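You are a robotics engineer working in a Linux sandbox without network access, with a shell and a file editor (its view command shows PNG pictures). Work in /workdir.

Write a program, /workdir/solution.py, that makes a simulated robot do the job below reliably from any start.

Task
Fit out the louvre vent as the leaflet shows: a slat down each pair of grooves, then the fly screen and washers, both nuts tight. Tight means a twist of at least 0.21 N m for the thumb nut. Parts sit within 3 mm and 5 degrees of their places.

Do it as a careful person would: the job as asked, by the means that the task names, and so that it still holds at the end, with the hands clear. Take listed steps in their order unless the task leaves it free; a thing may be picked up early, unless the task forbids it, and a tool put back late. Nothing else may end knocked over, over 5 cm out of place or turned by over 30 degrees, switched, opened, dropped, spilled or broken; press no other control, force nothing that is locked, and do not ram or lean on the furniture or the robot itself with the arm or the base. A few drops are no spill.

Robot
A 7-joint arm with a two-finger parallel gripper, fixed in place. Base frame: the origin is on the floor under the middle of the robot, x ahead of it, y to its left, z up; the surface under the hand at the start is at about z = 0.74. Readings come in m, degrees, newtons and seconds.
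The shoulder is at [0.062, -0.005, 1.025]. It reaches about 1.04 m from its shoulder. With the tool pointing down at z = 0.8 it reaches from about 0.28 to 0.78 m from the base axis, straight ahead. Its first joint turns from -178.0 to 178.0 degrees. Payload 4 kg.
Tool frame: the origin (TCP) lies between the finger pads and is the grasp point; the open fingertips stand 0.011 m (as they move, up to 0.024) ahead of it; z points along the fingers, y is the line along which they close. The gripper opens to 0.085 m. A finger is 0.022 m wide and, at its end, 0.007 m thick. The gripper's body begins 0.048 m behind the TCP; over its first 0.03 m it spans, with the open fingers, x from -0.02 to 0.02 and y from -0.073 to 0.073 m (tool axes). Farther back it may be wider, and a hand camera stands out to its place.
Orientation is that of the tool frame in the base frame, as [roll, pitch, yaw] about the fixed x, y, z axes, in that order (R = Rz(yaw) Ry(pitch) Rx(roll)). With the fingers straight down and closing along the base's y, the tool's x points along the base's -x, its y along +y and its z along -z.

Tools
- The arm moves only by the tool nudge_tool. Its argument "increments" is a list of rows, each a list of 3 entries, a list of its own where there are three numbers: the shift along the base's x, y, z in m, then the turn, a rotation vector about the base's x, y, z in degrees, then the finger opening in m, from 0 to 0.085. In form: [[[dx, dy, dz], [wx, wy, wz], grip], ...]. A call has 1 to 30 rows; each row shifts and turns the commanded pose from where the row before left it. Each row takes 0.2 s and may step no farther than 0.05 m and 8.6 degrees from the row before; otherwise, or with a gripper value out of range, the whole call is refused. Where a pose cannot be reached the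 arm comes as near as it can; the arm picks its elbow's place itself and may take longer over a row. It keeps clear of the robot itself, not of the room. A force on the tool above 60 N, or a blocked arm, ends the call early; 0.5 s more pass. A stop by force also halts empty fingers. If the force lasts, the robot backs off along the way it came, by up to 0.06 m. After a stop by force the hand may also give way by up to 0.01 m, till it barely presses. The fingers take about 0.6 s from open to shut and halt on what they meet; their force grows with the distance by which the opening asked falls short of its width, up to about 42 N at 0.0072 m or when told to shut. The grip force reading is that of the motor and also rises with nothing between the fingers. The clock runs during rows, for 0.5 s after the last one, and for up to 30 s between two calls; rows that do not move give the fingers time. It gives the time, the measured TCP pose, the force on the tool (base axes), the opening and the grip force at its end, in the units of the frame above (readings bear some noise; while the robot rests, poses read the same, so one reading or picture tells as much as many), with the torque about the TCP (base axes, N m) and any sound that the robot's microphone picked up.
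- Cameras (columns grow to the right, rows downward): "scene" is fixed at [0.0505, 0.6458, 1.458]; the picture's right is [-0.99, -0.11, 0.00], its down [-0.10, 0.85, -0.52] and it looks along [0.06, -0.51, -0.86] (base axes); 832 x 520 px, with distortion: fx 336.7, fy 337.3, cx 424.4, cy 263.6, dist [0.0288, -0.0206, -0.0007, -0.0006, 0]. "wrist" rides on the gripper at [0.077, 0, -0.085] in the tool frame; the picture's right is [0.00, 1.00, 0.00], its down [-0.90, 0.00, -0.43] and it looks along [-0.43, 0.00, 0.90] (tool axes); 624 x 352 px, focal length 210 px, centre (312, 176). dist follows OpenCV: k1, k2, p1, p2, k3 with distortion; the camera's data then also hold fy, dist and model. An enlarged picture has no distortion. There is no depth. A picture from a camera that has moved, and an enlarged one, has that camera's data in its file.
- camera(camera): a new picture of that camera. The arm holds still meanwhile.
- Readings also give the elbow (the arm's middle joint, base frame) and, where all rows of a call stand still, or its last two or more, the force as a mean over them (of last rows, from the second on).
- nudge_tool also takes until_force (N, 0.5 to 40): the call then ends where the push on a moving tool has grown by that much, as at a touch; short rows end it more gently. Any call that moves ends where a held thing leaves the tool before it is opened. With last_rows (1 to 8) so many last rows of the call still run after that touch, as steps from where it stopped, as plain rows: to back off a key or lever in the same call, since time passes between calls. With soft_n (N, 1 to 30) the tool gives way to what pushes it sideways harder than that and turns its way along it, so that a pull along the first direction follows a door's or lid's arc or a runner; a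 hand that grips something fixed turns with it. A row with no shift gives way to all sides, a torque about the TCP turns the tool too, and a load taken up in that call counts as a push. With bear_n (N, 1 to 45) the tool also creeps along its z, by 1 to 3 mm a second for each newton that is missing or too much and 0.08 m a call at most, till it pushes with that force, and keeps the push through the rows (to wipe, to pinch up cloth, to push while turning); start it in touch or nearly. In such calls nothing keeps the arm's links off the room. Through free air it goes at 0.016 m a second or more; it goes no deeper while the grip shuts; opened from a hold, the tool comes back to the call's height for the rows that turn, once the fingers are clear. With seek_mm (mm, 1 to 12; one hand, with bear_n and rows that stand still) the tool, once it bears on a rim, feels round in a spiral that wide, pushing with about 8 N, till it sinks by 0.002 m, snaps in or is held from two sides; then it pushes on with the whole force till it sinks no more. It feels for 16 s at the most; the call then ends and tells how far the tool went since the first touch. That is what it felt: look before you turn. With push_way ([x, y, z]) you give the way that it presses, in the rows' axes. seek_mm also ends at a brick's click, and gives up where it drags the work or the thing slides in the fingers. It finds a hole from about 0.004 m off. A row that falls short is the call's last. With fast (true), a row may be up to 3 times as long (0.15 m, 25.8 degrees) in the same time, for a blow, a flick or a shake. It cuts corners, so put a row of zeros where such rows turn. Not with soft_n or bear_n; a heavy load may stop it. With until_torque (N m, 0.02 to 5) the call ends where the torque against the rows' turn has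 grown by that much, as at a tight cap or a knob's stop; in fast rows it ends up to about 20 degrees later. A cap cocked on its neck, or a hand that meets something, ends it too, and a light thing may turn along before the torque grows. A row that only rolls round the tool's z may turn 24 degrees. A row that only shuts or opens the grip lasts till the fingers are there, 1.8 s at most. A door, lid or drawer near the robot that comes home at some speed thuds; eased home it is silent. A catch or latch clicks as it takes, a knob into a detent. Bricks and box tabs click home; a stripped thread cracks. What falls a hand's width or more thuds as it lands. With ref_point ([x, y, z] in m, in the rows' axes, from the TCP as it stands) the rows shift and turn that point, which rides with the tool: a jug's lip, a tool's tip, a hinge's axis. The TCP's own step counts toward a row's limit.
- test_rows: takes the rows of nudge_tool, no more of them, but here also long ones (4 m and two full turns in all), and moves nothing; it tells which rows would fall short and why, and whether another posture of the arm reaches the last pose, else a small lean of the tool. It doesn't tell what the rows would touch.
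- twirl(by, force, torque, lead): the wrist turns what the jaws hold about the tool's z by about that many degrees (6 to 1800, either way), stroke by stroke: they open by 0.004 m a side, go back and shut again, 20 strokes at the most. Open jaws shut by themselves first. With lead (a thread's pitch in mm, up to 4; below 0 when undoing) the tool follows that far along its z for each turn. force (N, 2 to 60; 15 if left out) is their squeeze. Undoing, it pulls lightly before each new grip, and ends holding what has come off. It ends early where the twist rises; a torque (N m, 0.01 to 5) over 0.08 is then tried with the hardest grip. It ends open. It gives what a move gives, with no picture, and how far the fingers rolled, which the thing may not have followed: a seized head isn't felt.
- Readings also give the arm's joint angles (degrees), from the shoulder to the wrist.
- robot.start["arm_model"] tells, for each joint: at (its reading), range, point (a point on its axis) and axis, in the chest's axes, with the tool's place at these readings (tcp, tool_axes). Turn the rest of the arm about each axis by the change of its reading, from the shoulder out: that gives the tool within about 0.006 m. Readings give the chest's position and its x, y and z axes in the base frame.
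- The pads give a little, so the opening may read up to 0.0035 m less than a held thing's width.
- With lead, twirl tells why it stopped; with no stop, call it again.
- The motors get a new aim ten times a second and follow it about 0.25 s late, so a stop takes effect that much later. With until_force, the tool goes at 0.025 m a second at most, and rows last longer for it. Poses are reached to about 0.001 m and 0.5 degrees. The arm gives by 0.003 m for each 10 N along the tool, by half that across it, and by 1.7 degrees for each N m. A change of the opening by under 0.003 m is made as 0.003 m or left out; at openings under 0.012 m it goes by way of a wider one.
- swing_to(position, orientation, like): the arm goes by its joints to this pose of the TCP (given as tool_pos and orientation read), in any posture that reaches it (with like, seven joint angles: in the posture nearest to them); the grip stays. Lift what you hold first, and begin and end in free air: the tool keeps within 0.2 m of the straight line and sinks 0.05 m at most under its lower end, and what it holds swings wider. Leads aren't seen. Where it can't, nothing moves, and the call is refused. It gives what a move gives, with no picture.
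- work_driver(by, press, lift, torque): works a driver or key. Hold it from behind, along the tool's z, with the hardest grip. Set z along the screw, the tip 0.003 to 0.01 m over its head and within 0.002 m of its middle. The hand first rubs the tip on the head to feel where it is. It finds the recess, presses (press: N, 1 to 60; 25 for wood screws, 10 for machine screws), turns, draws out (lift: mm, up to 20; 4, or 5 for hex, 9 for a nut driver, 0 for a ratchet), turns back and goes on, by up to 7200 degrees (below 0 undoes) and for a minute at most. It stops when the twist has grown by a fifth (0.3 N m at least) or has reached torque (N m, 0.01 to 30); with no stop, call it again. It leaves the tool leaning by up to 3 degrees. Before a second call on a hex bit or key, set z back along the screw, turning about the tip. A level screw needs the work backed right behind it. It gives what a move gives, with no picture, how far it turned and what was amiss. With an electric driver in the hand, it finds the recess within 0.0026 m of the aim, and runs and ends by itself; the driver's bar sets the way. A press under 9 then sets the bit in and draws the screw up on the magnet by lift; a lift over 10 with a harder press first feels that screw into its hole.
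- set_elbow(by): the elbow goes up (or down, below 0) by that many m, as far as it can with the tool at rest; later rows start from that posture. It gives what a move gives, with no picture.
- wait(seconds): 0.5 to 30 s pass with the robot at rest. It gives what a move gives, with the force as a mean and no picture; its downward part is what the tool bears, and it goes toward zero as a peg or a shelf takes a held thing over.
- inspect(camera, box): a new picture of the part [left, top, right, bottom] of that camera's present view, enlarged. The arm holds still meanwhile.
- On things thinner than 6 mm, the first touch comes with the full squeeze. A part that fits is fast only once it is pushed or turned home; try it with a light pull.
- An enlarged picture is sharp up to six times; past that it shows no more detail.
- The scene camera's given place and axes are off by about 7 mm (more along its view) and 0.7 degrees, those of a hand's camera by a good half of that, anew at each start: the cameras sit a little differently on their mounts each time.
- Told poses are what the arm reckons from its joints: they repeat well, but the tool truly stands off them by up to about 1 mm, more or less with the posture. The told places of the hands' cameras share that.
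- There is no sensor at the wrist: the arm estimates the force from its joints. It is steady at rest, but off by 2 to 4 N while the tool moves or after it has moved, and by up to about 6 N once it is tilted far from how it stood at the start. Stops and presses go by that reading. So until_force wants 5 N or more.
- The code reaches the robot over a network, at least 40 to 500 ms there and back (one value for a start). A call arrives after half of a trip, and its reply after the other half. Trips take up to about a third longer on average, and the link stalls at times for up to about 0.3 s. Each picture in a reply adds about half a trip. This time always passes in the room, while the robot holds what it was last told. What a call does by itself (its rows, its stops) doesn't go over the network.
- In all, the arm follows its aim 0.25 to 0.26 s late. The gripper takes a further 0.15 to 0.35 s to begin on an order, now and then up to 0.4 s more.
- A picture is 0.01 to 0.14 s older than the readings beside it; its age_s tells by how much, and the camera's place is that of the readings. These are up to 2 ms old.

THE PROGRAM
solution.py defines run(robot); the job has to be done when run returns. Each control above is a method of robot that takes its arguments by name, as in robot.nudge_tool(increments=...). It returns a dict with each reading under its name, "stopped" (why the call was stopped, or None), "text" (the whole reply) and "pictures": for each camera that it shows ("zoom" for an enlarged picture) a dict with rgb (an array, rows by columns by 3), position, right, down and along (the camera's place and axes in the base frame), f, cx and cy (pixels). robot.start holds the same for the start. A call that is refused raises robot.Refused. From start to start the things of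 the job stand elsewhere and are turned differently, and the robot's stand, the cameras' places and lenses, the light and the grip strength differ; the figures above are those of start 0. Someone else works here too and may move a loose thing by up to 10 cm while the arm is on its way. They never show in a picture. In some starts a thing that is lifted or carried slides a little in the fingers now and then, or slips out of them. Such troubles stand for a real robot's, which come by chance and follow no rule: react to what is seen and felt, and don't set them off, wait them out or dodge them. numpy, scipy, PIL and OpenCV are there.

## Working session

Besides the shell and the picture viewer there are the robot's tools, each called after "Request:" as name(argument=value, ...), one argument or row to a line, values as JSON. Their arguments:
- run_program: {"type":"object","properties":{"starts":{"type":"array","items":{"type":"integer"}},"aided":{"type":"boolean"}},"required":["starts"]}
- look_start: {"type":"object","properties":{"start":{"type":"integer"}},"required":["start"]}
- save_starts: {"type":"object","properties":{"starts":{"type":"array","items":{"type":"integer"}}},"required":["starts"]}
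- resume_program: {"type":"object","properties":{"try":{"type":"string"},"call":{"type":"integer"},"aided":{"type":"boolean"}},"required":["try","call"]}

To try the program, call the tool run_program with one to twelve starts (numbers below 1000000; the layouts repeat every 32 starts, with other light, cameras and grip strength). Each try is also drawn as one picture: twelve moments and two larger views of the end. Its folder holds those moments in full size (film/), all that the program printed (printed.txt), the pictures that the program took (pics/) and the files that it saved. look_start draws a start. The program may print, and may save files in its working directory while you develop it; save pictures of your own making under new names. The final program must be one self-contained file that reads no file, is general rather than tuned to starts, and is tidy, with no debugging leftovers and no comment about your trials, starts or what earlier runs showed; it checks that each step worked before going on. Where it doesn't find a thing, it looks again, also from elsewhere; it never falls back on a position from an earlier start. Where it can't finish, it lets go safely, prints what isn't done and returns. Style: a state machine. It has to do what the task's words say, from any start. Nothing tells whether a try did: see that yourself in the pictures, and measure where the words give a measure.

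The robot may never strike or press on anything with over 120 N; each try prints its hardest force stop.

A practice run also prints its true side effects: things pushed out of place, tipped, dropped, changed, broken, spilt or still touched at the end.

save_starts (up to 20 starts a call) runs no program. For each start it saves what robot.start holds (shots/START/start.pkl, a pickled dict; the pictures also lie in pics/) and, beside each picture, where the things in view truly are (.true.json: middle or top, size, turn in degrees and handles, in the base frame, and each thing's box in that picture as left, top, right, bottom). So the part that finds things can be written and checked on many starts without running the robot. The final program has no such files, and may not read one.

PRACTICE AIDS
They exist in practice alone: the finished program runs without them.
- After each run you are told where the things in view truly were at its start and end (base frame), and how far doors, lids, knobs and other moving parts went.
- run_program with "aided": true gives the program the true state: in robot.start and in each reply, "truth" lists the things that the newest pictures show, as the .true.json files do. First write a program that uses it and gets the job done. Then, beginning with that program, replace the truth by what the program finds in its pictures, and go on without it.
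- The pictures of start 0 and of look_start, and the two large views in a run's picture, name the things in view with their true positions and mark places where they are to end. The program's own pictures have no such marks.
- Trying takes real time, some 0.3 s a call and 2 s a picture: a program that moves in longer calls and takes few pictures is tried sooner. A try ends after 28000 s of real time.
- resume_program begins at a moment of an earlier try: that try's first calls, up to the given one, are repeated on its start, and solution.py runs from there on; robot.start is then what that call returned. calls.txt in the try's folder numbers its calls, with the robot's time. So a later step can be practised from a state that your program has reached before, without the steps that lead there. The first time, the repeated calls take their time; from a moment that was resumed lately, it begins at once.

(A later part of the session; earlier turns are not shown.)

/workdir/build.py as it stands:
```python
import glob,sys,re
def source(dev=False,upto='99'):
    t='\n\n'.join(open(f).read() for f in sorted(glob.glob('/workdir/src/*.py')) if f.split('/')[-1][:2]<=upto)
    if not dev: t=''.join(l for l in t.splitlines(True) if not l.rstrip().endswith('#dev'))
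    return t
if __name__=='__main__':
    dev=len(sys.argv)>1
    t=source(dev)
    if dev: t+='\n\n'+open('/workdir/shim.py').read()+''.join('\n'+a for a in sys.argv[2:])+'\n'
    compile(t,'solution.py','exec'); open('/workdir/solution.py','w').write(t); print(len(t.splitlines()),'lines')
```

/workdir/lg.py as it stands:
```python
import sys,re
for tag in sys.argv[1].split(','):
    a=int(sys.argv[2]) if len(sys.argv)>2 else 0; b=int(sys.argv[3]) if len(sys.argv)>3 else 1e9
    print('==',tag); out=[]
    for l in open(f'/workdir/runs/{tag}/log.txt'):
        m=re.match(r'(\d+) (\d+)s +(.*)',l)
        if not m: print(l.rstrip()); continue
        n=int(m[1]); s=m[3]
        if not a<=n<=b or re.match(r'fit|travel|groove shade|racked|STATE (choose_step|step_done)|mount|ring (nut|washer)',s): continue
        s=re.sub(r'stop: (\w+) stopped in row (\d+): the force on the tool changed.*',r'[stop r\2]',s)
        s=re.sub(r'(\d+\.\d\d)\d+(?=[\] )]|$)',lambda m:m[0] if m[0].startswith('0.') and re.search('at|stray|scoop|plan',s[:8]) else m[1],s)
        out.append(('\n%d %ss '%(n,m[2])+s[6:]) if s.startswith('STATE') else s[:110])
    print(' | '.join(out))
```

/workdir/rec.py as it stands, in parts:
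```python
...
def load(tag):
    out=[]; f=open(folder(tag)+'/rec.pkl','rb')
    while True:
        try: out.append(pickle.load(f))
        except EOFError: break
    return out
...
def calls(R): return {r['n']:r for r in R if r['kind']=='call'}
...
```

```bash
cd /workdir; python lg.py 027_start79 | grep -v "check_slat\|recover\|find_vent" | sed 's/red at [^|]*| //g; s/touch [^|]*| //; s/press [^|]*| //g' | cut -c1-200 | awk 'NR>8' | head -60
```

```text
66 124s insert_slat | enter 0.00 0.00 at 6.22 rise -0.00 tip 0.75 [-1.40 0.40 0.70] | enter 0.00 0.02 at 25.80 rise -0.02 tip -0.01 [0.10 0.00 0.00] | 
85 155s choose_slat | plan 1 slat loose 4 (20 0.0000 0.0300 0 0.0340 37.68 90.80) | 
85 155s take_slat | 
106 184s carry_slat | slat shift 0.1228 | 
111 194s insert_slat | enter 0.00 0.00 at 6.10 rise -0.00 tip -0.88 [0.00 0.30 0.20] | enter 0.00 0.03 at 34.32 rise -0.02 tip 0.12 [0.30 0.90 -0.70] | 
135 229s choose_slat | plan 2 slat loose 3 (20 0.0000 0.0300 0 0.0360 43.10 91.34) | 
135 229s take_slat | 
155 259s carry_slat | slat shift 0.0165 | 
160 270s insert_slat | enter 0.00 0.00 at 6.81 rise -2.36 tip 0.19 [-0.30 2.00 -0.30] | 
172 280s square_slat | squared [1.43 -0.08 4.92] [-0.02 0.11 0.01] | 
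179 293s carry_slat | slat shift 0.0111 | 
184 299s insert_slat | enter 0.70 0.00 at 4.05 rise 1.30 tip 1.20 [-2.30 1.80 7.20] | 
196 309s square_slat | squared [1.63 -0.17 4.82] [-0.02 0.83 -0.04] | 
203 322s carry_slat | slat shift 0.0198 | 
208 328s insert_slat | enter 0.00 0.00 at 5.50 rise -0.00 tip 0.19 [-0.80 1.70 0.70] | enter 0.00 0.03 at 37.13 rise -0.02 tip 0.33 [-1.20 1.40 0.10] | 
232 364s choose_slat | plan 3 slat loose 2 (20 0.0000 0.0300 0 0.0360 45.52 96.51) | 
232 364s take_slat | 
249 392s carry_slat | slat shift -0.1978 | 
254 402s insert_slat | enter 0.00 0.00 at 6.06 rise -0.00 tip -0.03 [0.40 0.50 0.90] | enter 0.00 0.03 at 36.35 rise 0.02 tip -0.01 [-0.30 0.70 -0.60] | 
275 436s choose_slat | plan 4 slat loose 0 (20 0.0000 0.0300 0 0.0360 32.17 173.69) | 
275 436s take_slat | 
293 466s carry_slat | slat shift -3.13 | 
301 481s square_slat | squared [0.54 -0.21 5.40] [-0.06 -0.03 0.04] | squared [-0.83 0.20 -7.42] [-0.05 -0.22 0.06] | 
315 502s carry_slat | slat shift None | 
319 507s square_slat | squared [-1.82 0.12 -7.48] [-0.02 -0.21 -0.02] | 
326 519s carry_slat | slat shift None | 
330 523s square_slat | squared [-2.57 -0.01 -7.38] [0.00 -0.17 0.02] | 
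337 536s carry_slat | slat shift None | 
341 540s square_slat | squared [-3.17 -0.01 -7.39] [-0.02 -0.03 -0.03] | 
348 552s carry_slat | slat shift None | 
352 557s square_slat | squared [-4.31 0.03 -7.49] [0.03 -0.09 0.01] | 
359 569s carry_slat | slat shift None | 
363 573s square_slat | squared [-4.85 0.39 -7.27] [-0.02 -0.10 -0.02] | 
370 586s carry_slat | slat shift None | 
374 590s square_slat | squared [-4.99 0.10 -7.18] [-0.02 0.05 -0.00] | 
381 603s carry_slat | slat shift None | 
385 607s square_slat | SETBACK the slat does not enter its grooves | 
391 617s carry_slat | slat shift None | 
396 626s square_slat | squared [-5.32 0.07 -4.88] [-0.00 0.32 0.03] | 
403 638s carry_slat | slat shift None | 
407 643s square_slat | squared [-5.77 -0.08 -4.76] [-0.03 0.37 -0.00] | 
414 655s carry_slat | slat shift None | 
418 659s square_slat | squared [-6.92 0.20 -4.45] [-0.00 0.37 0.04] | 
425 672s carry_slat | slat shift None | 
429 676s square_slat | squared [-7.49 -0.29 -4.63] [0.06 0.47 -0.03] | 
436 689s carry_slat | slat shift None | 
440 693s square_slat | squared [-7.99 0.16 -4.74] [0.02 0.53 -0.03] | 
447 705s carry_slat | slat shift None | 
451 710s square_slat | squared [-8.73 0.02 -4.70] [-0.07 0.69 -0.02] | 
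458 722s carry_slat | slat shift None | 
462 726s square_slat | squared [-9.48 0.04 -4.93] [-0.01 0.70 0.00] | 
469 739s carry_slat | slat shift None | 
473 743s square_slat | SETBACK the slat does not enter its grooves | 
479 753s carry_slat | slat shift None | 
484 762s square_slat | squared [-10.03 -0.40 -4.45] [-0.06 0.63 -0.02] | 
491 775s carry_slat | slat shift None | 
495 779s square_slat | squared [-10.32 -0.09 -4.71] [-0.04 0.79 -0.02] | 
502 792s carry_slat | slat shift None | 
506 796s square_slat | squared [-11.25 0.11 -4.93] [-0.04 0.78 0.02] | 
513 808s carry_slat | slat shift None | 
```

```bash
cd /workdir; cat > t37.py <<'EOF'
from rec import *
R=load(sys.argv[1]); C=calls(R)
for n in range(int(sys.argv[2]),int(sys.argv[3])+1):
    c=C[n]; r=c['reply']; kw=dict(c['kw']); inc=kw.pop('increments',None)
    s='' if inc is None else 'd%s g%.3f x%d'%(np.round(np.sum([i[0] for i in inc],0)*1e3,1),inc[-1][2],len(inc))
    kw={k:v for k,v in kw.items() if k not in('position','orientation','like','camera','push_way')}
    print(n,c['name'],s,kw or '',r.get('tool_pos',''),r.get('finger_gap',''),r.get('contact_force',''),(r.get('stopped') or '')[:40])
EOF
python t37.py 027_start79 301 315; python rec.py 027_start79 301 314 319 -all
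```

```text
301 inspect  {'box': [253, 0, 357, 59]}    
302 swing_to   [0.561, 0.2018, 0.888] 0.0061 [-1.7, 0.3, -0.3] 
303 swing_to   [0.6245, 0.2011, 0.8948] 0.0061 [-2.0, 1.1, 0.2] 
304 nudge_tool d[ -0.1  -0.6 -46.5] g0.000 x4 {'until_force': 12} [0.624, 0.1997, 0.8517] 0.0061 [-0.6, 0.2, 4.4] 
305 nudge_tool d[0. 0. 0.] g0.000 x15 {'bear_n': 16} [0.6254, 0.2, 0.8505] 0.0061 [-3.7, -1.2, 14.4] 
306 inspect  {'box': [150, 0, 462, 176]}    
307 inspect  {'box': [254, 4, 358, 63]}    
308 nudge_tool d[0. 0. 0.] g0.013 x1  [0.625, 0.2, 0.8506] 0.0129 [-0.3, 0.8, 0.8] 
309 nudge_tool d[ 1.4  0.5 -3.4] g0.013 x1 {'until_force': 10} [0.6252, 0.2006, 0.8376] 0.0129 [-1.1, 1.7, 0.9] 
310 nudge_tool d[0. 0. 0.] g0.000 x1  [0.6253, 0.2005, 0.8378] 0.0061 [0.0, 1.9, 1.3] 
311 wait  {'seconds': 0.5} [0.6252, 0.2005, 0.8378] 0.0061 [-0.1, 1.8, 1.4] 
312 nudge_tool d[0. 0. 0.] g0.000 x15 {'bear_n': 16} [0.6261, 0.2009, 0.8381] 0.0061 [-4.0, 0.3, 15.8] 
313 inspect  {'box': [149, 0, 461, 176]}    
314 inspect  {'box': [254, 0, 358, 59]}    
315 nudge_tool d[ 0.  0. 50.] g0.000 x5  [0.625, 0.2008, 0.8784] 0.0061 [-0.6, 0.9, -0.6] 
```

View /workdir/v1.png

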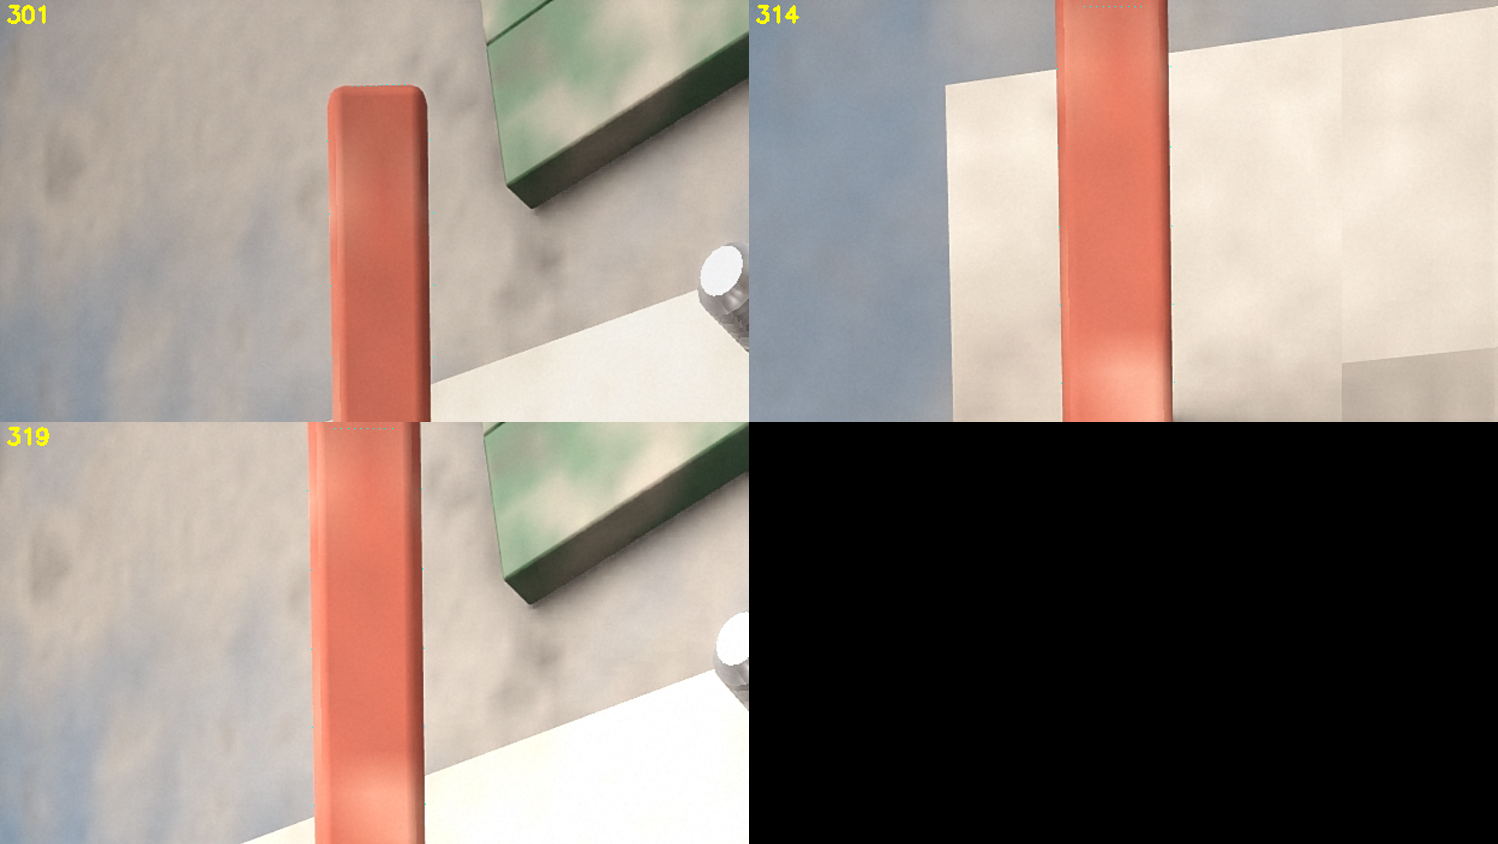

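```bash
cd /workdir; ls; wc -l src/*; cat src/60_job.py | sed -n 1,520p
```

```text
build.py
collect.py
dropcfg.py
ds.py
e1.py
e2.py
ed.py
ends.pkl
geo0.py
held.py
k0_-0.5.npy
k0_0.npy
kin0.py
kin1.py
lay.py
layouts.py
lg.py
lib0.py
m1.py
m2.py
m3.py
m_scene0.png
m_scene1.png
m_scene2.png
m_scene3.png
m_wrist0.png
m_wrist1.png
m_wrist2.png
m_wrist3.png
mont.py
mounts.pkl
pics
rec.py
replay.py
runs
shim.py
shots
slides.py
solution.py
src
src_011
src_014
src_015
src_023
src_025
start0
stops.py
summ.py
t0.py
t1.py
t10.py
t11.py
t12.py
t13.py
t14.py
t15.py
t16.py
t17.py
t18.py
t19.py
t2.py
t20.py
t21.py
t22.py
t23.py
t24.py
t25.py
t26.py
t27.py
t28.py
t29.py
t3.py
t30.py
t31.py
t32.py
t33.py
t34.py
t35.py
t36.py
t37.py
t4.py
t5.py
t6.py
t7.py
t8.py
t9.py
v1.png
v2.png
v3.png
   47 src/00_head.py
  134 src/10_arm.py
   35 src/15_hand.py
  207 src/20_see.py
   99 src/25_things.py
   68 src/30_bench.py
   74 src/35_slats.py
  245 src/40_move.py
  199 src/50_plan.py
  805 src/60_job.py
 1913 total
# ---------------------------------------------------------------- the job

LOOK_GAP = 0.02
SAFE_HEIGHT = 0.10                             # over the table; nothing of the kit stands taller
SEARCH_PATTERN = np.array([[0, 0]] + [along_bearing(a)[:2] for a in (0, 180, 60, 240, 120, 300)])
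TRIES = 8                                      # setbacks in a row before the job is given up


def slid(pose):
    """Where a held thing may be, if it has slid down in the fingers."""
    return [pose.shifted(-drop * UP) for drop in (0, 0.003, 0.006, 0.009)]


class Job:
    """The state machine. Each state is a method that returns the next state, or raises a Setback."""

    def __init__(self, robot):
        self.arm = Arm(robot)
        self.bench = self.arm.bench
        self.calibrated = False
        self.vent = self.leaflet = self.rack = self.screen = None
        self.racked, self.strays = {}, {}      # slats that stand in the rack, or have fallen: name -> pose
        self.slats_known = False               # whether none of them may have moved since they were seen
        self.rings = {}                        # washers and nuts that lie about: name -> (kind, pose)
        self.seated = 0                        # slats in their grooves, counted from the near side
        self.screen_on = False
        self.washers_on, self.nuts_on, self.nuts_tight = [False] * 2, [False] * 2, [False] * 2
        self.fitting = None                    # the state that fits the thing in the hand
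        self.checking = None                   # the state that checks the thing last let go
        self.taken_at = None                   # the tool's pose where that thing was picked up
        self.along = 0.0                       # how far along their length slats are set off in the grooves
        self.setbacks = 0

    def undone(self):
        steps = {f"slat {i + 1}": i < self.seated for i in range(SLATS)}
        steps["fly screen"] = self.screen_on
        for i, side in enumerate(("left", "right")):
            steps.update({f"{side} washer": self.washers_on[i], f"{side} nut": self.nuts_on[i],
                          f"tightening the {side} nut": self.nuts_tight[i]})
        return [step for step, done in steps.items() if not done]

    def choose_step(self):
        if self.arm.load:
            return self.fitting
        if self.checking:
            return self.checking
        if self.seated < SLATS:
            return self.choose_slat if self.slats_known else self.find_slats
        if not self.screen_on:
            return self.take_screen if self.screen else self.find_screen
        if not all(self.washers_on + self.nuts_on) and self.nuts_on == self.nuts_tight:
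            self.kind = NUT if all(self.washers_on) else WASHER
            return self.take_ring if any(kind is self.kind for kind, _ in self.rings.values()) else self.find_rings
        return self.finish if all(self.nuts_tight) else self.tighten_nut

    def step_done(self):
        self.setbacks, self.checking = 0, None
        self.set_vent(self.vent)
        return self.choose_step

    def picked_up(self, fitting, lift):
        self.fitting, self.taken_at = fitting, self.arm.pose
        if not self.arm.step(lift, stride=0.015, until_force=20):
            raise Setback("the part did not come up")
        return fitting

    # -- setbacks and the end

    def after_setback(self, trouble):
        print("setback:", trouble)
        note("SETBACK", str(trouble))  #dev
        self.setbacks += 1
        return self.recover if self.setbacks <= TRIES else self.give_up

    def back_off(self):
        arm = self.arm
        if not arm.load and arm.grip < arm.gap - 0.001:
            arm.jaws(min(arm.gap + 0.01, 0.085))
        arm.step(0.03 * (arm.held.R[:, 2] if arm.load else UP))
        arm.step(UP * max(0.0, self.bench.table + SAFE_HEIGHT + 0.06 - arm.pose.p[2]), stride=0.02)

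    def put_back(self):
        """Sets down what is held where it was picked up."""
        arm = self.arm
        arm.travel(self.taken_at.shifted(SAFE_HEIGHT * UP), self.taken_at)
        arm.move(self.taken_at, until_force=8)
        arm.release(arm.gap + 0.008)
        self.back_off()

    def recover(self):
        """Backs off, and forgets where things were: they may have been moved or dropped.
        A part of the screen's kit that keeps failing is put back, to be gripped anew."""
        self.back_off()
        if self.arm.load and self.seated == SLATS and self.setbacks % 2 == 0:
            self.put_back()
        self.slats_known, self.screen, self.rings = False, None, {}
        return self.find_vent if self.calibrated else self.survey

    def give_up(self):
        try:
            self.back_off()
            if self.arm.load:
                self.put_back()
        except (Setback, self.arm.robot.Refused) as trouble:
            print("setback:", trouble)
        print("not done:", ", ".join(self.undone()))

    def finish(self):
        self.back_off()
        self.arm.look_at(self.vent.p, 0.3, self.vent.yaw)  #dev
        print("done: six slats, the fly screen and both washers are in place, and both nuts are tight")

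    # -- finding the vent

    def set_vent(self, pose):
        self.vent = pose
        self.bench.put("vent", pose, VENT_BODY)
        for groove in range(self.seated):
            self.bench.put(f"slat seated {groove}", in_groove(pose, groove, 1, SLAT_SEATED), SLAT_BODY)
        if self.screen_on:
            self.bench.put("screen", pose.shifted(SCREEN_THICK * UP), SCREEN_BODY)
        for stud in (0, 1):
            if self.washers_on[stud]:
                kind = NUT if self.nuts_on[stud] else WASHER
                self.bench.put(f"stud {stud}", on_stud(pose, stud, kind.rest), kind.body)

    def spot_vent(self, view, near, reach, yaws):
        """The vent's pose, one way round or the other, if its rim shows near a place."""
        for _, pose in search([view], VENT_RIM if self.screen_on else VENT, near, reach, yaws, count=3):
            fit = Fit([view], VENT_RIM, pose, (10, 10, 0.5 if self.calibrated else 10, 0, 0, 4), 10)
            if fit.support > 0.6 and fit.count > (100 if self.calibrated else 140) and abs(fit.pose.p[2] - near[2]) < 0.03:
                return fit.pose
        return None

    def survey(self):
        arm = self.arm
        arm.grip = LOOK_GAP
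        arm.step(UP * max(0.0, TABLE_Z + 0.38 - arm.pose.p[2]), stride=0.03)
        for azimuth in (10, -35, 55, -80, 100):
            spot = np.r_[arm.kin.shoulder[:2], TABLE_Z + VENT_HEIGHT] + 0.42 * along_bearing(azimuth)
            self.overviews = [arm.look_at(spot, 0.42, azimuth + 90)]
            vent = self.spot_vent(self.overviews[0], spot, 0.4, range(-90, 90, 2))
            if vent:
                self.set_vent(Pose.flat(*vent.p, azimuth + wrap(vent.yaw - azimuth, 180)))
                return self.calibrate
        raise Setback("the vent is not to be seen")

    def find_vent(self):
        arm = self.arm
        for distance, turned in ((0.36, 0), (0.42, 60), (0.42, -60)):
            arm.look_at(self.vent.p, distance, self.vent.yaw + turned)
            vent = self.spot_vent(self.look_past_load(), self.vent.p, 0.16, self.vent.yaw + np.arange(-50, 51, 2))
            if vent:
                self.set_vent(vent)
                return self.choose_step
        raise Setback("the vent is not to be seen")

    def find_leaflet(self, views):
        behind = self.vent.out([0.25, 0, -VENT_HEIGHT])
        found = search(views, LEAFLET, behind, 0.2, self.vent.yaw + np.arange(-30, 31, 2), count=3)
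        fit = found and best_fit(views, LEAFLET, [pose for _, pose in found], LEVEL, 8)
        if fit and fit.support > 0.5:
            self.leaflet = fit.pose
            self.bench.put("leaflet", fit.pose, LEAFLET_BODY)

    def calibrate(self):
        """Views of the vent from several sides tell how the camera sits on the hand."""
        arm, views = self.arm, self.overviews
        views.append(arm.look_at(self.vent.out([0.08, 0, 0]), 0.42, self.vent.yaw))
        self.find_leaflet(views[-1:])
        outward = arm.kin.azimuth(self.vent.p)
        for heading, tilt, aside in [(-80, 30, 0), (-80, 5, 0), (-45, -15, 0), (-30, 0, -0.16), (0, -20, 0),
                                     (0, 25, 0), (30, 0, 0.16), (45, -15, 0), (80, 10, 0)]:
            pose = arm.view_from(self.vent.out([0, aside, 0]), 0.28, outward + heading, tilt)
            if arm.can_stand(pose):
                arm.travel(pose)
                views.append(arm.look())
        fit = Fit(views, VENT_RIM, self.vent, (10, 10, 10, 0, 0, 4), 14, arm.mount)
        fit = Fit(views, VENT, self.facing_top(views, fit), (10, 10, 10, 0, 0, 4), 3, fit.mount)
        note("mount", fit.mount, "vent", fit.pose.p, fit.pose.yaw, len(views))  #dev
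        if fit.support < 0.8 or len(views) < 5:
            raise Setback("the views of the vent do not agree")
        arm.mount = fit.mount
        arm.find_seat()
        for view in views:
            view.camera = view.told.adjusted(arm.mount)
        self.bench.table = fit.pose.p[2] - VENT_HEIGHT
        self.set_vent(fit.pose)
        self.find_leaflet(views)
        self.calibrated = True
        return self.step_done

    @staticmethod
    def facing_top(views, fit):
        """Of the vent's two ways round, the one whose grooves fall on the dark lines in its walls."""
        grooves = np.array([in_groove(Pose([0, 0, 0]), groove, side, depth).out([VENT_INNER[1], 0, -SLAT_WIDE])
                            for groove in range(SLATS) for side in (1, -1) for depth in (0.02, 0.03, 0.04)])

        def brightness(vent):
            shades = []
            for view in views:
                view.camera = view.told.adjusted(fit.mount)
                rgb, seen = view.colours(vent.out(grooves))
                facing = (vent.into(view.camera.p)[1] - grooves[:, 1]) * -np.sign(grooves[:, 1]) > 0.08
                shades += list(rgb[seen & facing].mean(1) / view.level)
            note("groove shade", np.mean(shades))  #dev
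            return np.mean(shades)

        return min((fit.pose * Pose.flat(0, 0, 0, yaw) for yaw in (0, 180)), key=brightness)

    def look_past_load(self):
        arm = self.arm
        through_mesh = arm.load and arm.load[1] is SCREEN_BOX
        view = arm.look(blur=1.6 if through_mesh else 0.7)
        for box in SCREEN_BARS if through_mesh else [arm.load[1]] if arm.load else []:
            view.cover(arm.held.out(corners(box, 0.002)))
        return view

    def measure_vent(self, view=None):
        """Measures the vent anew from where the hand is, as the arm's reckoning varies with its posture."""
        view = view or self.look_past_load()
        if self.screen_on:
            view.cover(self.vent.shifted(SCREEN_THICK * UP).out(corners(SCREEN_BOX * [0.97, 0.97, 1])))
        fit = Fit([view], VENT_RIM if self.screen_on else VENT, self.vent, (3, 3, 0.5, 0, 0, 1), 4)
        if fit.support < 0.5 or fit.doubt[:2].max() > 0.8:
            raise Setback("the vent is not where it was")
        self.set_vent(fit.pose)

    def hide_leaflet(self, view):
        """Leaves the leaflet with its pictures out of a search."""
        if self.leaflet:
            points = self.bench.bodies["leaflet"]
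            view.cover(points[view.depth(points) > 0.02])
        return view

    def hide_known(self, view):
        view.cover(self.vent.out(corners(VENT_BOX)))
        return self.hide_leaflet(view)

    # -- slats

    def note_slat(self, slats, pose):
        name = f"slat loose {len(self.racked) + len(self.strays)}"
        slats[name] = pose
        self.bench.put(name, pose, SLAT_BODY)

    def red_patches(self, views):
        return RedPatches([self.hide_leaflet(view) for view in views], self.bench.named("slat"), self.vent)

    def find_slats(self):
        """Looks for slats in the rack and then, if some are missing, all round."""
        arm, bench = self.arm, self.bench
        top = np.r_[self.vent.p[:2], bench.table + SLAT_RACKED]
        middle = self.rack.p if self.rack else RedPatches(list(map(self.hide_known, self.overviews))).densest(top, 0.6)[0]
        top[:2] = middle[:2]
        views = [self.hide_leaflet(view) for view in arm.look_round(top, 0.36)]
        bench.remove("slat loose")
        earlier, self.racked, self.strays = self.racked.values(), {}, {}
        for slat in racked_slats(views, top, earlier):
            self.note_slat(self.racked, slat)
        if len(self.racked) == SLATS:
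            self.rack = Pose.flat(*np.mean([slat.p[:2] for slat in self.racked.values()], 0), bench.table, slat.yaw)
            bench.put("rack", self.rack, RACK_BODY)
        for spot in [top, *self.vent.out([[0, 0, 0], [0.05, -0.3, 0], [0.2, 0.45, 0], [0.25, 0.15, 0]])]:
            while self.seated + len(self.racked) + len(self.strays) < SLATS:
                views = views or [arm.look_at(spot, 0.42)]
                near, amount = self.red_patches(views).densest(np.r_[spot[:2], bench.table + 0.03], 0.3)
                note("red at", near, amount)  #dev
                stray = amount > 0.05 and self.red_patches(arm.look_round(near, 0.3)).stray_slat(near, bench.table)
                if not stray:
                    break
                self.note_slat(self.strays, stray)
            views = None
        note("slats", len(self.racked), len(self.strays))  #dev
        if not (self.racked or self.strays):
            raise Setback("no slat is to be seen")
        self.slats_known = True
        return self.choose_step

    def choose_slat(self):
        """Fallen slats come first: by their faces if a finger gets under them, else by their edges.
        Where one is out of reach, the racked ones, which it may hide, are taken in the same way."""
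        arm, unrack = self.arm, self.take_stray if self.strays else self.take_slat
        for plan, state in ((lambda: plan_slat(arm, self.vent, self.seated, self.strays), self.take_stray),
                            (lambda: plan_edge_grip(arm, self.vent, self.strays), self.take_by_edges),
                            (lambda: plan_slat(arm, self.vent, self.seated, self.racked), unrack)):
            self.plan = plan()
            if self.plan:
                note("plan", self.seated, self.plan.name, self.plan.dev)  #dev
                return state
        raise Setback("no slat can be brought to its grooves")

    def slat_taken(self, fitting, lift):
        self.bench.remove(self.plan.name)
        for slats in (self.racked, self.strays):
            slats.pop(self.plan.name, None)
        self.slats_known = bool(self.racked) and not self.strays
        self.along, self.squarings = self.along / 2, 0
        return self.picked_up(fitting, lift)

    def take_by_edges(self):
        arm, plan = self.arm, self.plan
        above, take = (plan.face * Pose(back * UP) * plan.grip for back in (0.06, 0))
        arm.jaws(SLAT_SPAN)
        arm.travel(above, take)
        if not (arm.move(take, stride=0.006, until_force=10) and arm.settle(take, 0.0004)):
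            raise Setback("the fingers met something over the fallen slat")
        arm.jaws(0.0)
        if abs(arm.gap - SLAT_WIDE) > 0.004:
            raise Setback("the fingers did not close on the fallen slat")
        arm.hold(arm.pose * plan.grip.inverse(), SLAT_FACE_BOX)
        return self.slat_taken(self.lay_out_slat, SLAT_LIFT * UP)

    def lay_out_slat(self):
        arm = self.arm

        def hand(height):
            return arm.carrying(laid_out(self.vent, self.plan.heading).shifted(height * UP))

        arm.travel(hand(0.05), hand(0))
        arm.move(hand(0.02), until_force=10)
        arm.move(hand(0), stride=0.003, until_force=10)
        arm.release(SLAT_SPAN)
        arm.step(0.05 * UP)
        self.strays[self.plan.name] = laid_out(self.vent, self.plan.heading) * SLAT_FACE.inverse()
        self.bench.put(self.plan.name, self.strays[self.plan.name], SLAT_BODY)
        self.slats_known = len(self.strays) == 1
        return self.choose_step

    def take_stray(self):
        """The jaws go over the upper edge of a slat that leans or lies, and right it as they shut and rise."""
        arm, plan = self.arm, self.plan
        above, take = (plan.slat * plan.seat * Pose(back * UP) * plan.grip for back in (0.06, 0))
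        arm.jaws(plan.opening)
        arm.travel(above, take)
        if not (arm.move(take, stride=0.006, until_force=10) and arm.settle(take, 0.0006)):
            raise Setback("the fingers met something over the fallen slat")
        arm.jaws(0.0)
        note("scoop", arm.gap, arm.force)  #dev
        rise = SLAT_WIDE * max(0.0, (plan.slat * plan.seat).R[2, 2] - plan.slat.R[2, 2])
        arm.step(rise * UP, stride=0.002)
        note("scoop", arm.gap, arm.force)  #dev
        self.grip_slat()
        arm.hold(arm.pose * plan.grip.inverse(), SLAT_BOX)
        self.held_true = False
        return self.slat_taken(self.carry_slat, SLAT_LIFT * UP)

    def take_slat(self):
        arm, plan = self.arm, self.plan
        grip = plan.seat * plan.grip
        over = (plan.slat * grip).shifted(0.05 * UP)
        ahead = SLAT_HALF - grip.out(CAMERA.p)[0] - 0.17 * max(0.0, plan.grip.R[0, 2] - 0.55)
        places = [over.shifted(share * ahead * plan.slat.R[:, 0]) for share in (1, 0.6, 0.3, 0)]
        arm.travel(next(pose for pose in places if pose is places[-1] or arm.kin.posture(pose, over)[1] > 6), over)
        arm.jaws(plan.opening)
        wide = arm.look()
        found = search([wide], SLAT, plan.slat.p, 0.02, plan.slat.yaw + np.arange(-3, 3.1, 0.5), 0.0015)
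        fit = found and Fit([wide], SLAT, found[0][1], LEVEL, 2.5)
        if not fit or fit.support < 0.7:
            raise Setback("the slat is not where it was")
        views = [wide, arm.zoom(fit.pose.out(SLAT_END))]
        fit = Fit(views, SLAT, fit.pose, LEVEL, 2)
        if fit.support < 0.7 or fit.doubt[0] > 0.2:
            raise Setback("the slat is not where it was")
        slat, take = fit.pose, fit.pose * grip
        arm.move(take.shifted(0.03 * UP), stride=0.02)
        if not (arm.move(take, until_force=8) and arm.settle(take, 0.0005)):
            raise Setback("the fingers met something over the slat")
        last = [arm.look(), arm.zoom(slat.out(SLAT_END))]
        if Fit(last, SLAT, slat, (1, 1, 0, 0, 0, 0.5), 2).support < 0.7:
            raise Setback("the slat is not where it was")
        slat = Fit(views + last, SLAT, slat, (2, 2, 0.7, 0, 0, 1), 1.5).pose
        self.grip_slat()
        self.hold_slat(slat, 6)
        return self.slat_taken(self.carry_slat, SLAT_LIFT * arm.held.R[:, 2])

    def grip_slat(self):
        self.arm.jaws(0.0)
        if not 0.003 < self.arm.gap < 0.009:
            raise Setback("the fingers did not close on the slat")

    def hold_slat(self, slat, *zooms):
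        """Notes how a slat of known height lies in the fingers. Its end shows how far out it reaches."""
        arm = self.arm
        held = arm.pose.inverse() * slat
        along = unit(held.R[:, 0] * [1, 0, 1])
        arm.load = (Pose(held.p * [1, 0, 1], np.c_[along, [0, -1, 0], np.cross(along, [0, -1, 0])]), SLAT_BOX)
        for times in zooms:
            arm.hold(arm.held * Pose([self.slat_end(times) or 0.0, 0, 0]))
        self.held_true = True

    def slat_end(self, times=6):
        """How much farther out than reckoned the held slat's end shows, as it does when it rises."""
        arm = self.arm
        view = arm.zoom(arm.held.out(SLAT_END), times)
        line = grid((-0.04, -0.001, 0), (0.04, 0.001, 0), 0.0003)
        line = line[np.argsort(line[:, 0])]
        rgb, seen = view.colours(arm.held.out(line + [SLAT_HALF, 0, 0]))
        end = line[np.argmax(np.cumsum(seen * np.clip(redness(rgb) - 0.2, -0.1, 0.1))), 0]     # where the red stops
        fit = Fit([view], SLAT, arm.held * Pose([end, 0, 0]), (2, 1, 0, 0, 0, 0), 1)
        return arm.held.into(fit.pose.p)[0] if fit.doubt[0] < 0.6 / times and fit.support > 0.6 else None

    def carry_slat(self):
        arm, plan = self.arm, self.plan
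        arm.travel(*map(arm.carrying, way_into_groove(self.vent, plan.groove, plan.side)))
        self.measure_vent()
        self.end = self.slat_end()
        note("slat shift", self.end and self.end * 1e3)  #dev
        steady = self.held_true and self.end is not None and abs(self.end) < SLAT_STIRRED
        return self.insert_slat if steady else self.square_slat

    def insert_slat(self):
        arm, plan = self.arm, self.plan

        def hand(depth):
            return arm.carrying(in_groove(self.vent, plan.groove, plan.side, depth, self.along))

        arm.move(hand(-0.012), until_force=10)
        self.measure_vent()
        arm.move(hand(-0.005), until_force=10)
        arm.settle(hand(-0.005), point=arm.load[0].out([0, 0, -SLAT_WIDE]))
        deepest = max(0.02, release_depth(self.bench, in_groove(self.vent, plan.groove, plan.side, 0), arm.load[0].inverse()))
        for depth, enough, stirred in ((0.006, 0.0048, SLAT_STIRRED), (deepest, 0.7 * deepest, 2 * SLAT_STIRRED)):
            arm.move(hand(depth), until_force=12)
            reached = -in_groove(self.vent, plan.groove, plan.side, 0).into(arm.held.p)[2]
            tipped = np.radians(rotvec(hand(depth).R.T @ arm.pose.R)[1]) * SLAT_HALF
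            end = self.slat_end()
            note("enter", self.along * 1e3, depth, "at", reached * 1e3, "rise", end and (end - self.end) * 1e3, "tip", tipped * 1e3, arm.force)  #dev
            if end is None or abs(end - self.end) > stirred or reached < enough:
                if end is not None:            # the end that lands on the vent's face tips up
                    self.along = np.clip(self.along - 0.0007 * np.sign(2 * (end - self.end) + tipped), -0.002, 0.002)
                self.held_true = False
                arm.move(hand(-0.035))
                return self.square_slat
        away = hand(-0.012)
        arm.release(SLAT_RELEASE)
        self.checking, self.pressed = self.check_slat, False
        arm.move(away)
        arm.step(0.03 * UP)
        return self.check_slat

    def square_slat(self):
        """A slat that has shifted in the fingers is stood on an end of the vent's face. Pressing it there
        levels it and tells how it is held; if it has slid far, the jaws take a new bite."""
        arm, plan = self.arm, self.plan
        self.squarings += 1
        if self.squarings % 8 == 0:
            raise Setback("the slat does not enter its grooves")

        def hand(foot, height):
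            return arm.carrying(foot.shifted(height * UP))

        foot = max((standing(self.vent, u, plan.side) for u in (-SLAT_STAND, SLAT_STAND)),
                   key=lambda foot: min(10, arm.kin.posture(arm.pose, hand(foot, 0.05), hand(foot, 0))[1])
                   - 20 * np.linalg.norm(foot.p - arm.held.p))
        arm.travel(hand(foot, 0.05), hand(foot, 0))
        free = arm.force
        arm.move(hand(foot, 0.003), until_force=12)
        note("touch", foot.into(arm.held.p) * 1e3, arm.force)  #dev
        self.level_slat(foot, free)
        slat = arm.held
        slide = slat.into(arm.pose.p)[2] - plan.grip.p[2]
        if slide > SLAT_SLIDE:
            arm.release(SLAT_RELEASE)
            arm.move((slat * plan.grip).shifted(0.002 * UP), stride=0.004, until_force=10)
            self.grip_slat()
            arm.hold(slat, SLAT_BOX)
            self.level_slat(foot, free)
        arm.step(0.05 * UP)
        return self.carry_slat

    def level_slat(self, foot, free):
        """Presses the held slat on the vent's face; `free` is the force that was read in the air."""
        arm, across = self.arm, self.vent.R[:, 0]
        arm.bear_down(SLAT_PRESS)
        note("press", foot.into(arm.held.p) * 1e3, rotvec(foot.R.T @ arm.held.R), arm.force)  #dev
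        if (arm.force - free)[2] < 0.5 * SLAT_PRESS:
            raise Setback("the slat does not come to rest on the vent")
        self.hold_slat(foot.shifted(-across * arm.pose.into(foot.p)[1] / (across @ arm.pose.R[:, 1])), 2, 6)
        note("squared", (arm.held.into(arm.pose.p) - self.plan.grip.p) * 1e3, rotvec((arm.load[0] * self.plan.grip).R))  #dev

    def check_slat(self):
        """Sees whether the slat has slid home."""
        arm = self.arm
        heading = self.vent.yaw + 90 * np.sign(wrap(arm.pose.yaw - self.vent.yaw))
        self.measure_vent(arm.look_at(self.vent.out([0.05, 0, 0]), 0.3, heading))
        self.proud = self.slat_height(arm.zoom(self.vent.out([GROOVE_U[self.seated], 0, 0]), 1.8), self.seated)
        note("height", self.seated, self.proud and self.proud * 1e3)  #dev
        if self.proud is not None and self.proud < 0.0025:
            self.seated += 1
            return self.step_done
        if self.proud is not None and not self.pressed:
            return self.press_slat
        self.checking = None
        raise Setback("the slat is not down its grooves")

    def slat_height(self, view, groove):
        """How far the higher end of the slat in a pair of grooves is from home, or None without a slat."""
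        home = in_groove(self.vent, groove, 1, SLAT_SEATED)
        for rise in np.arange(0, 0.026, 0.005):
            fit = Fit([view], SLAT_BROW, home * Pose(rise * UP), (0, 0.2, 4, 0, 2, 0), 2)
            rgb, seen = view.colours(fit.pose.out(grid((-0.09, 0, 0), (0.09, 0, 0))))
            height = home.into(fit.pose.out([SLAT_END, -SLAT_END]))[:, 2].max()
            if fit.support > 0.8 and fit.count > 20 and height < 0.03 and np.percentile(redness(rgb[seen]), 10) > 0.12:
                return height
        return None

    def press_slat(self):
        """Pushes a slat that has stuck on down its grooves, with the shut fingers."""
        arm, self.pressed = self.arm, True
        home = in_groove(self.vent, self.seated, 1, SLAT_SEATED)
        axes = hand_axes(self.vent.yaw + 90 * np.sign(wrap(arm.pose.yaw - self.vent.yaw)))
        above, down = (Pose(home.out(rise * UP) + fingertip(0) * UP, axes) for rise in (self.proud + 0.015, 0))
        arm.jaws(0.0)
        arm.travel(above.shifted(0.03 * UP), down)
        arm.move(above, until_force=10)
        arm.move(down, stride=0.004, until_force=12)
        arm.step(0.05 * UP)
        return self.check_slat
```

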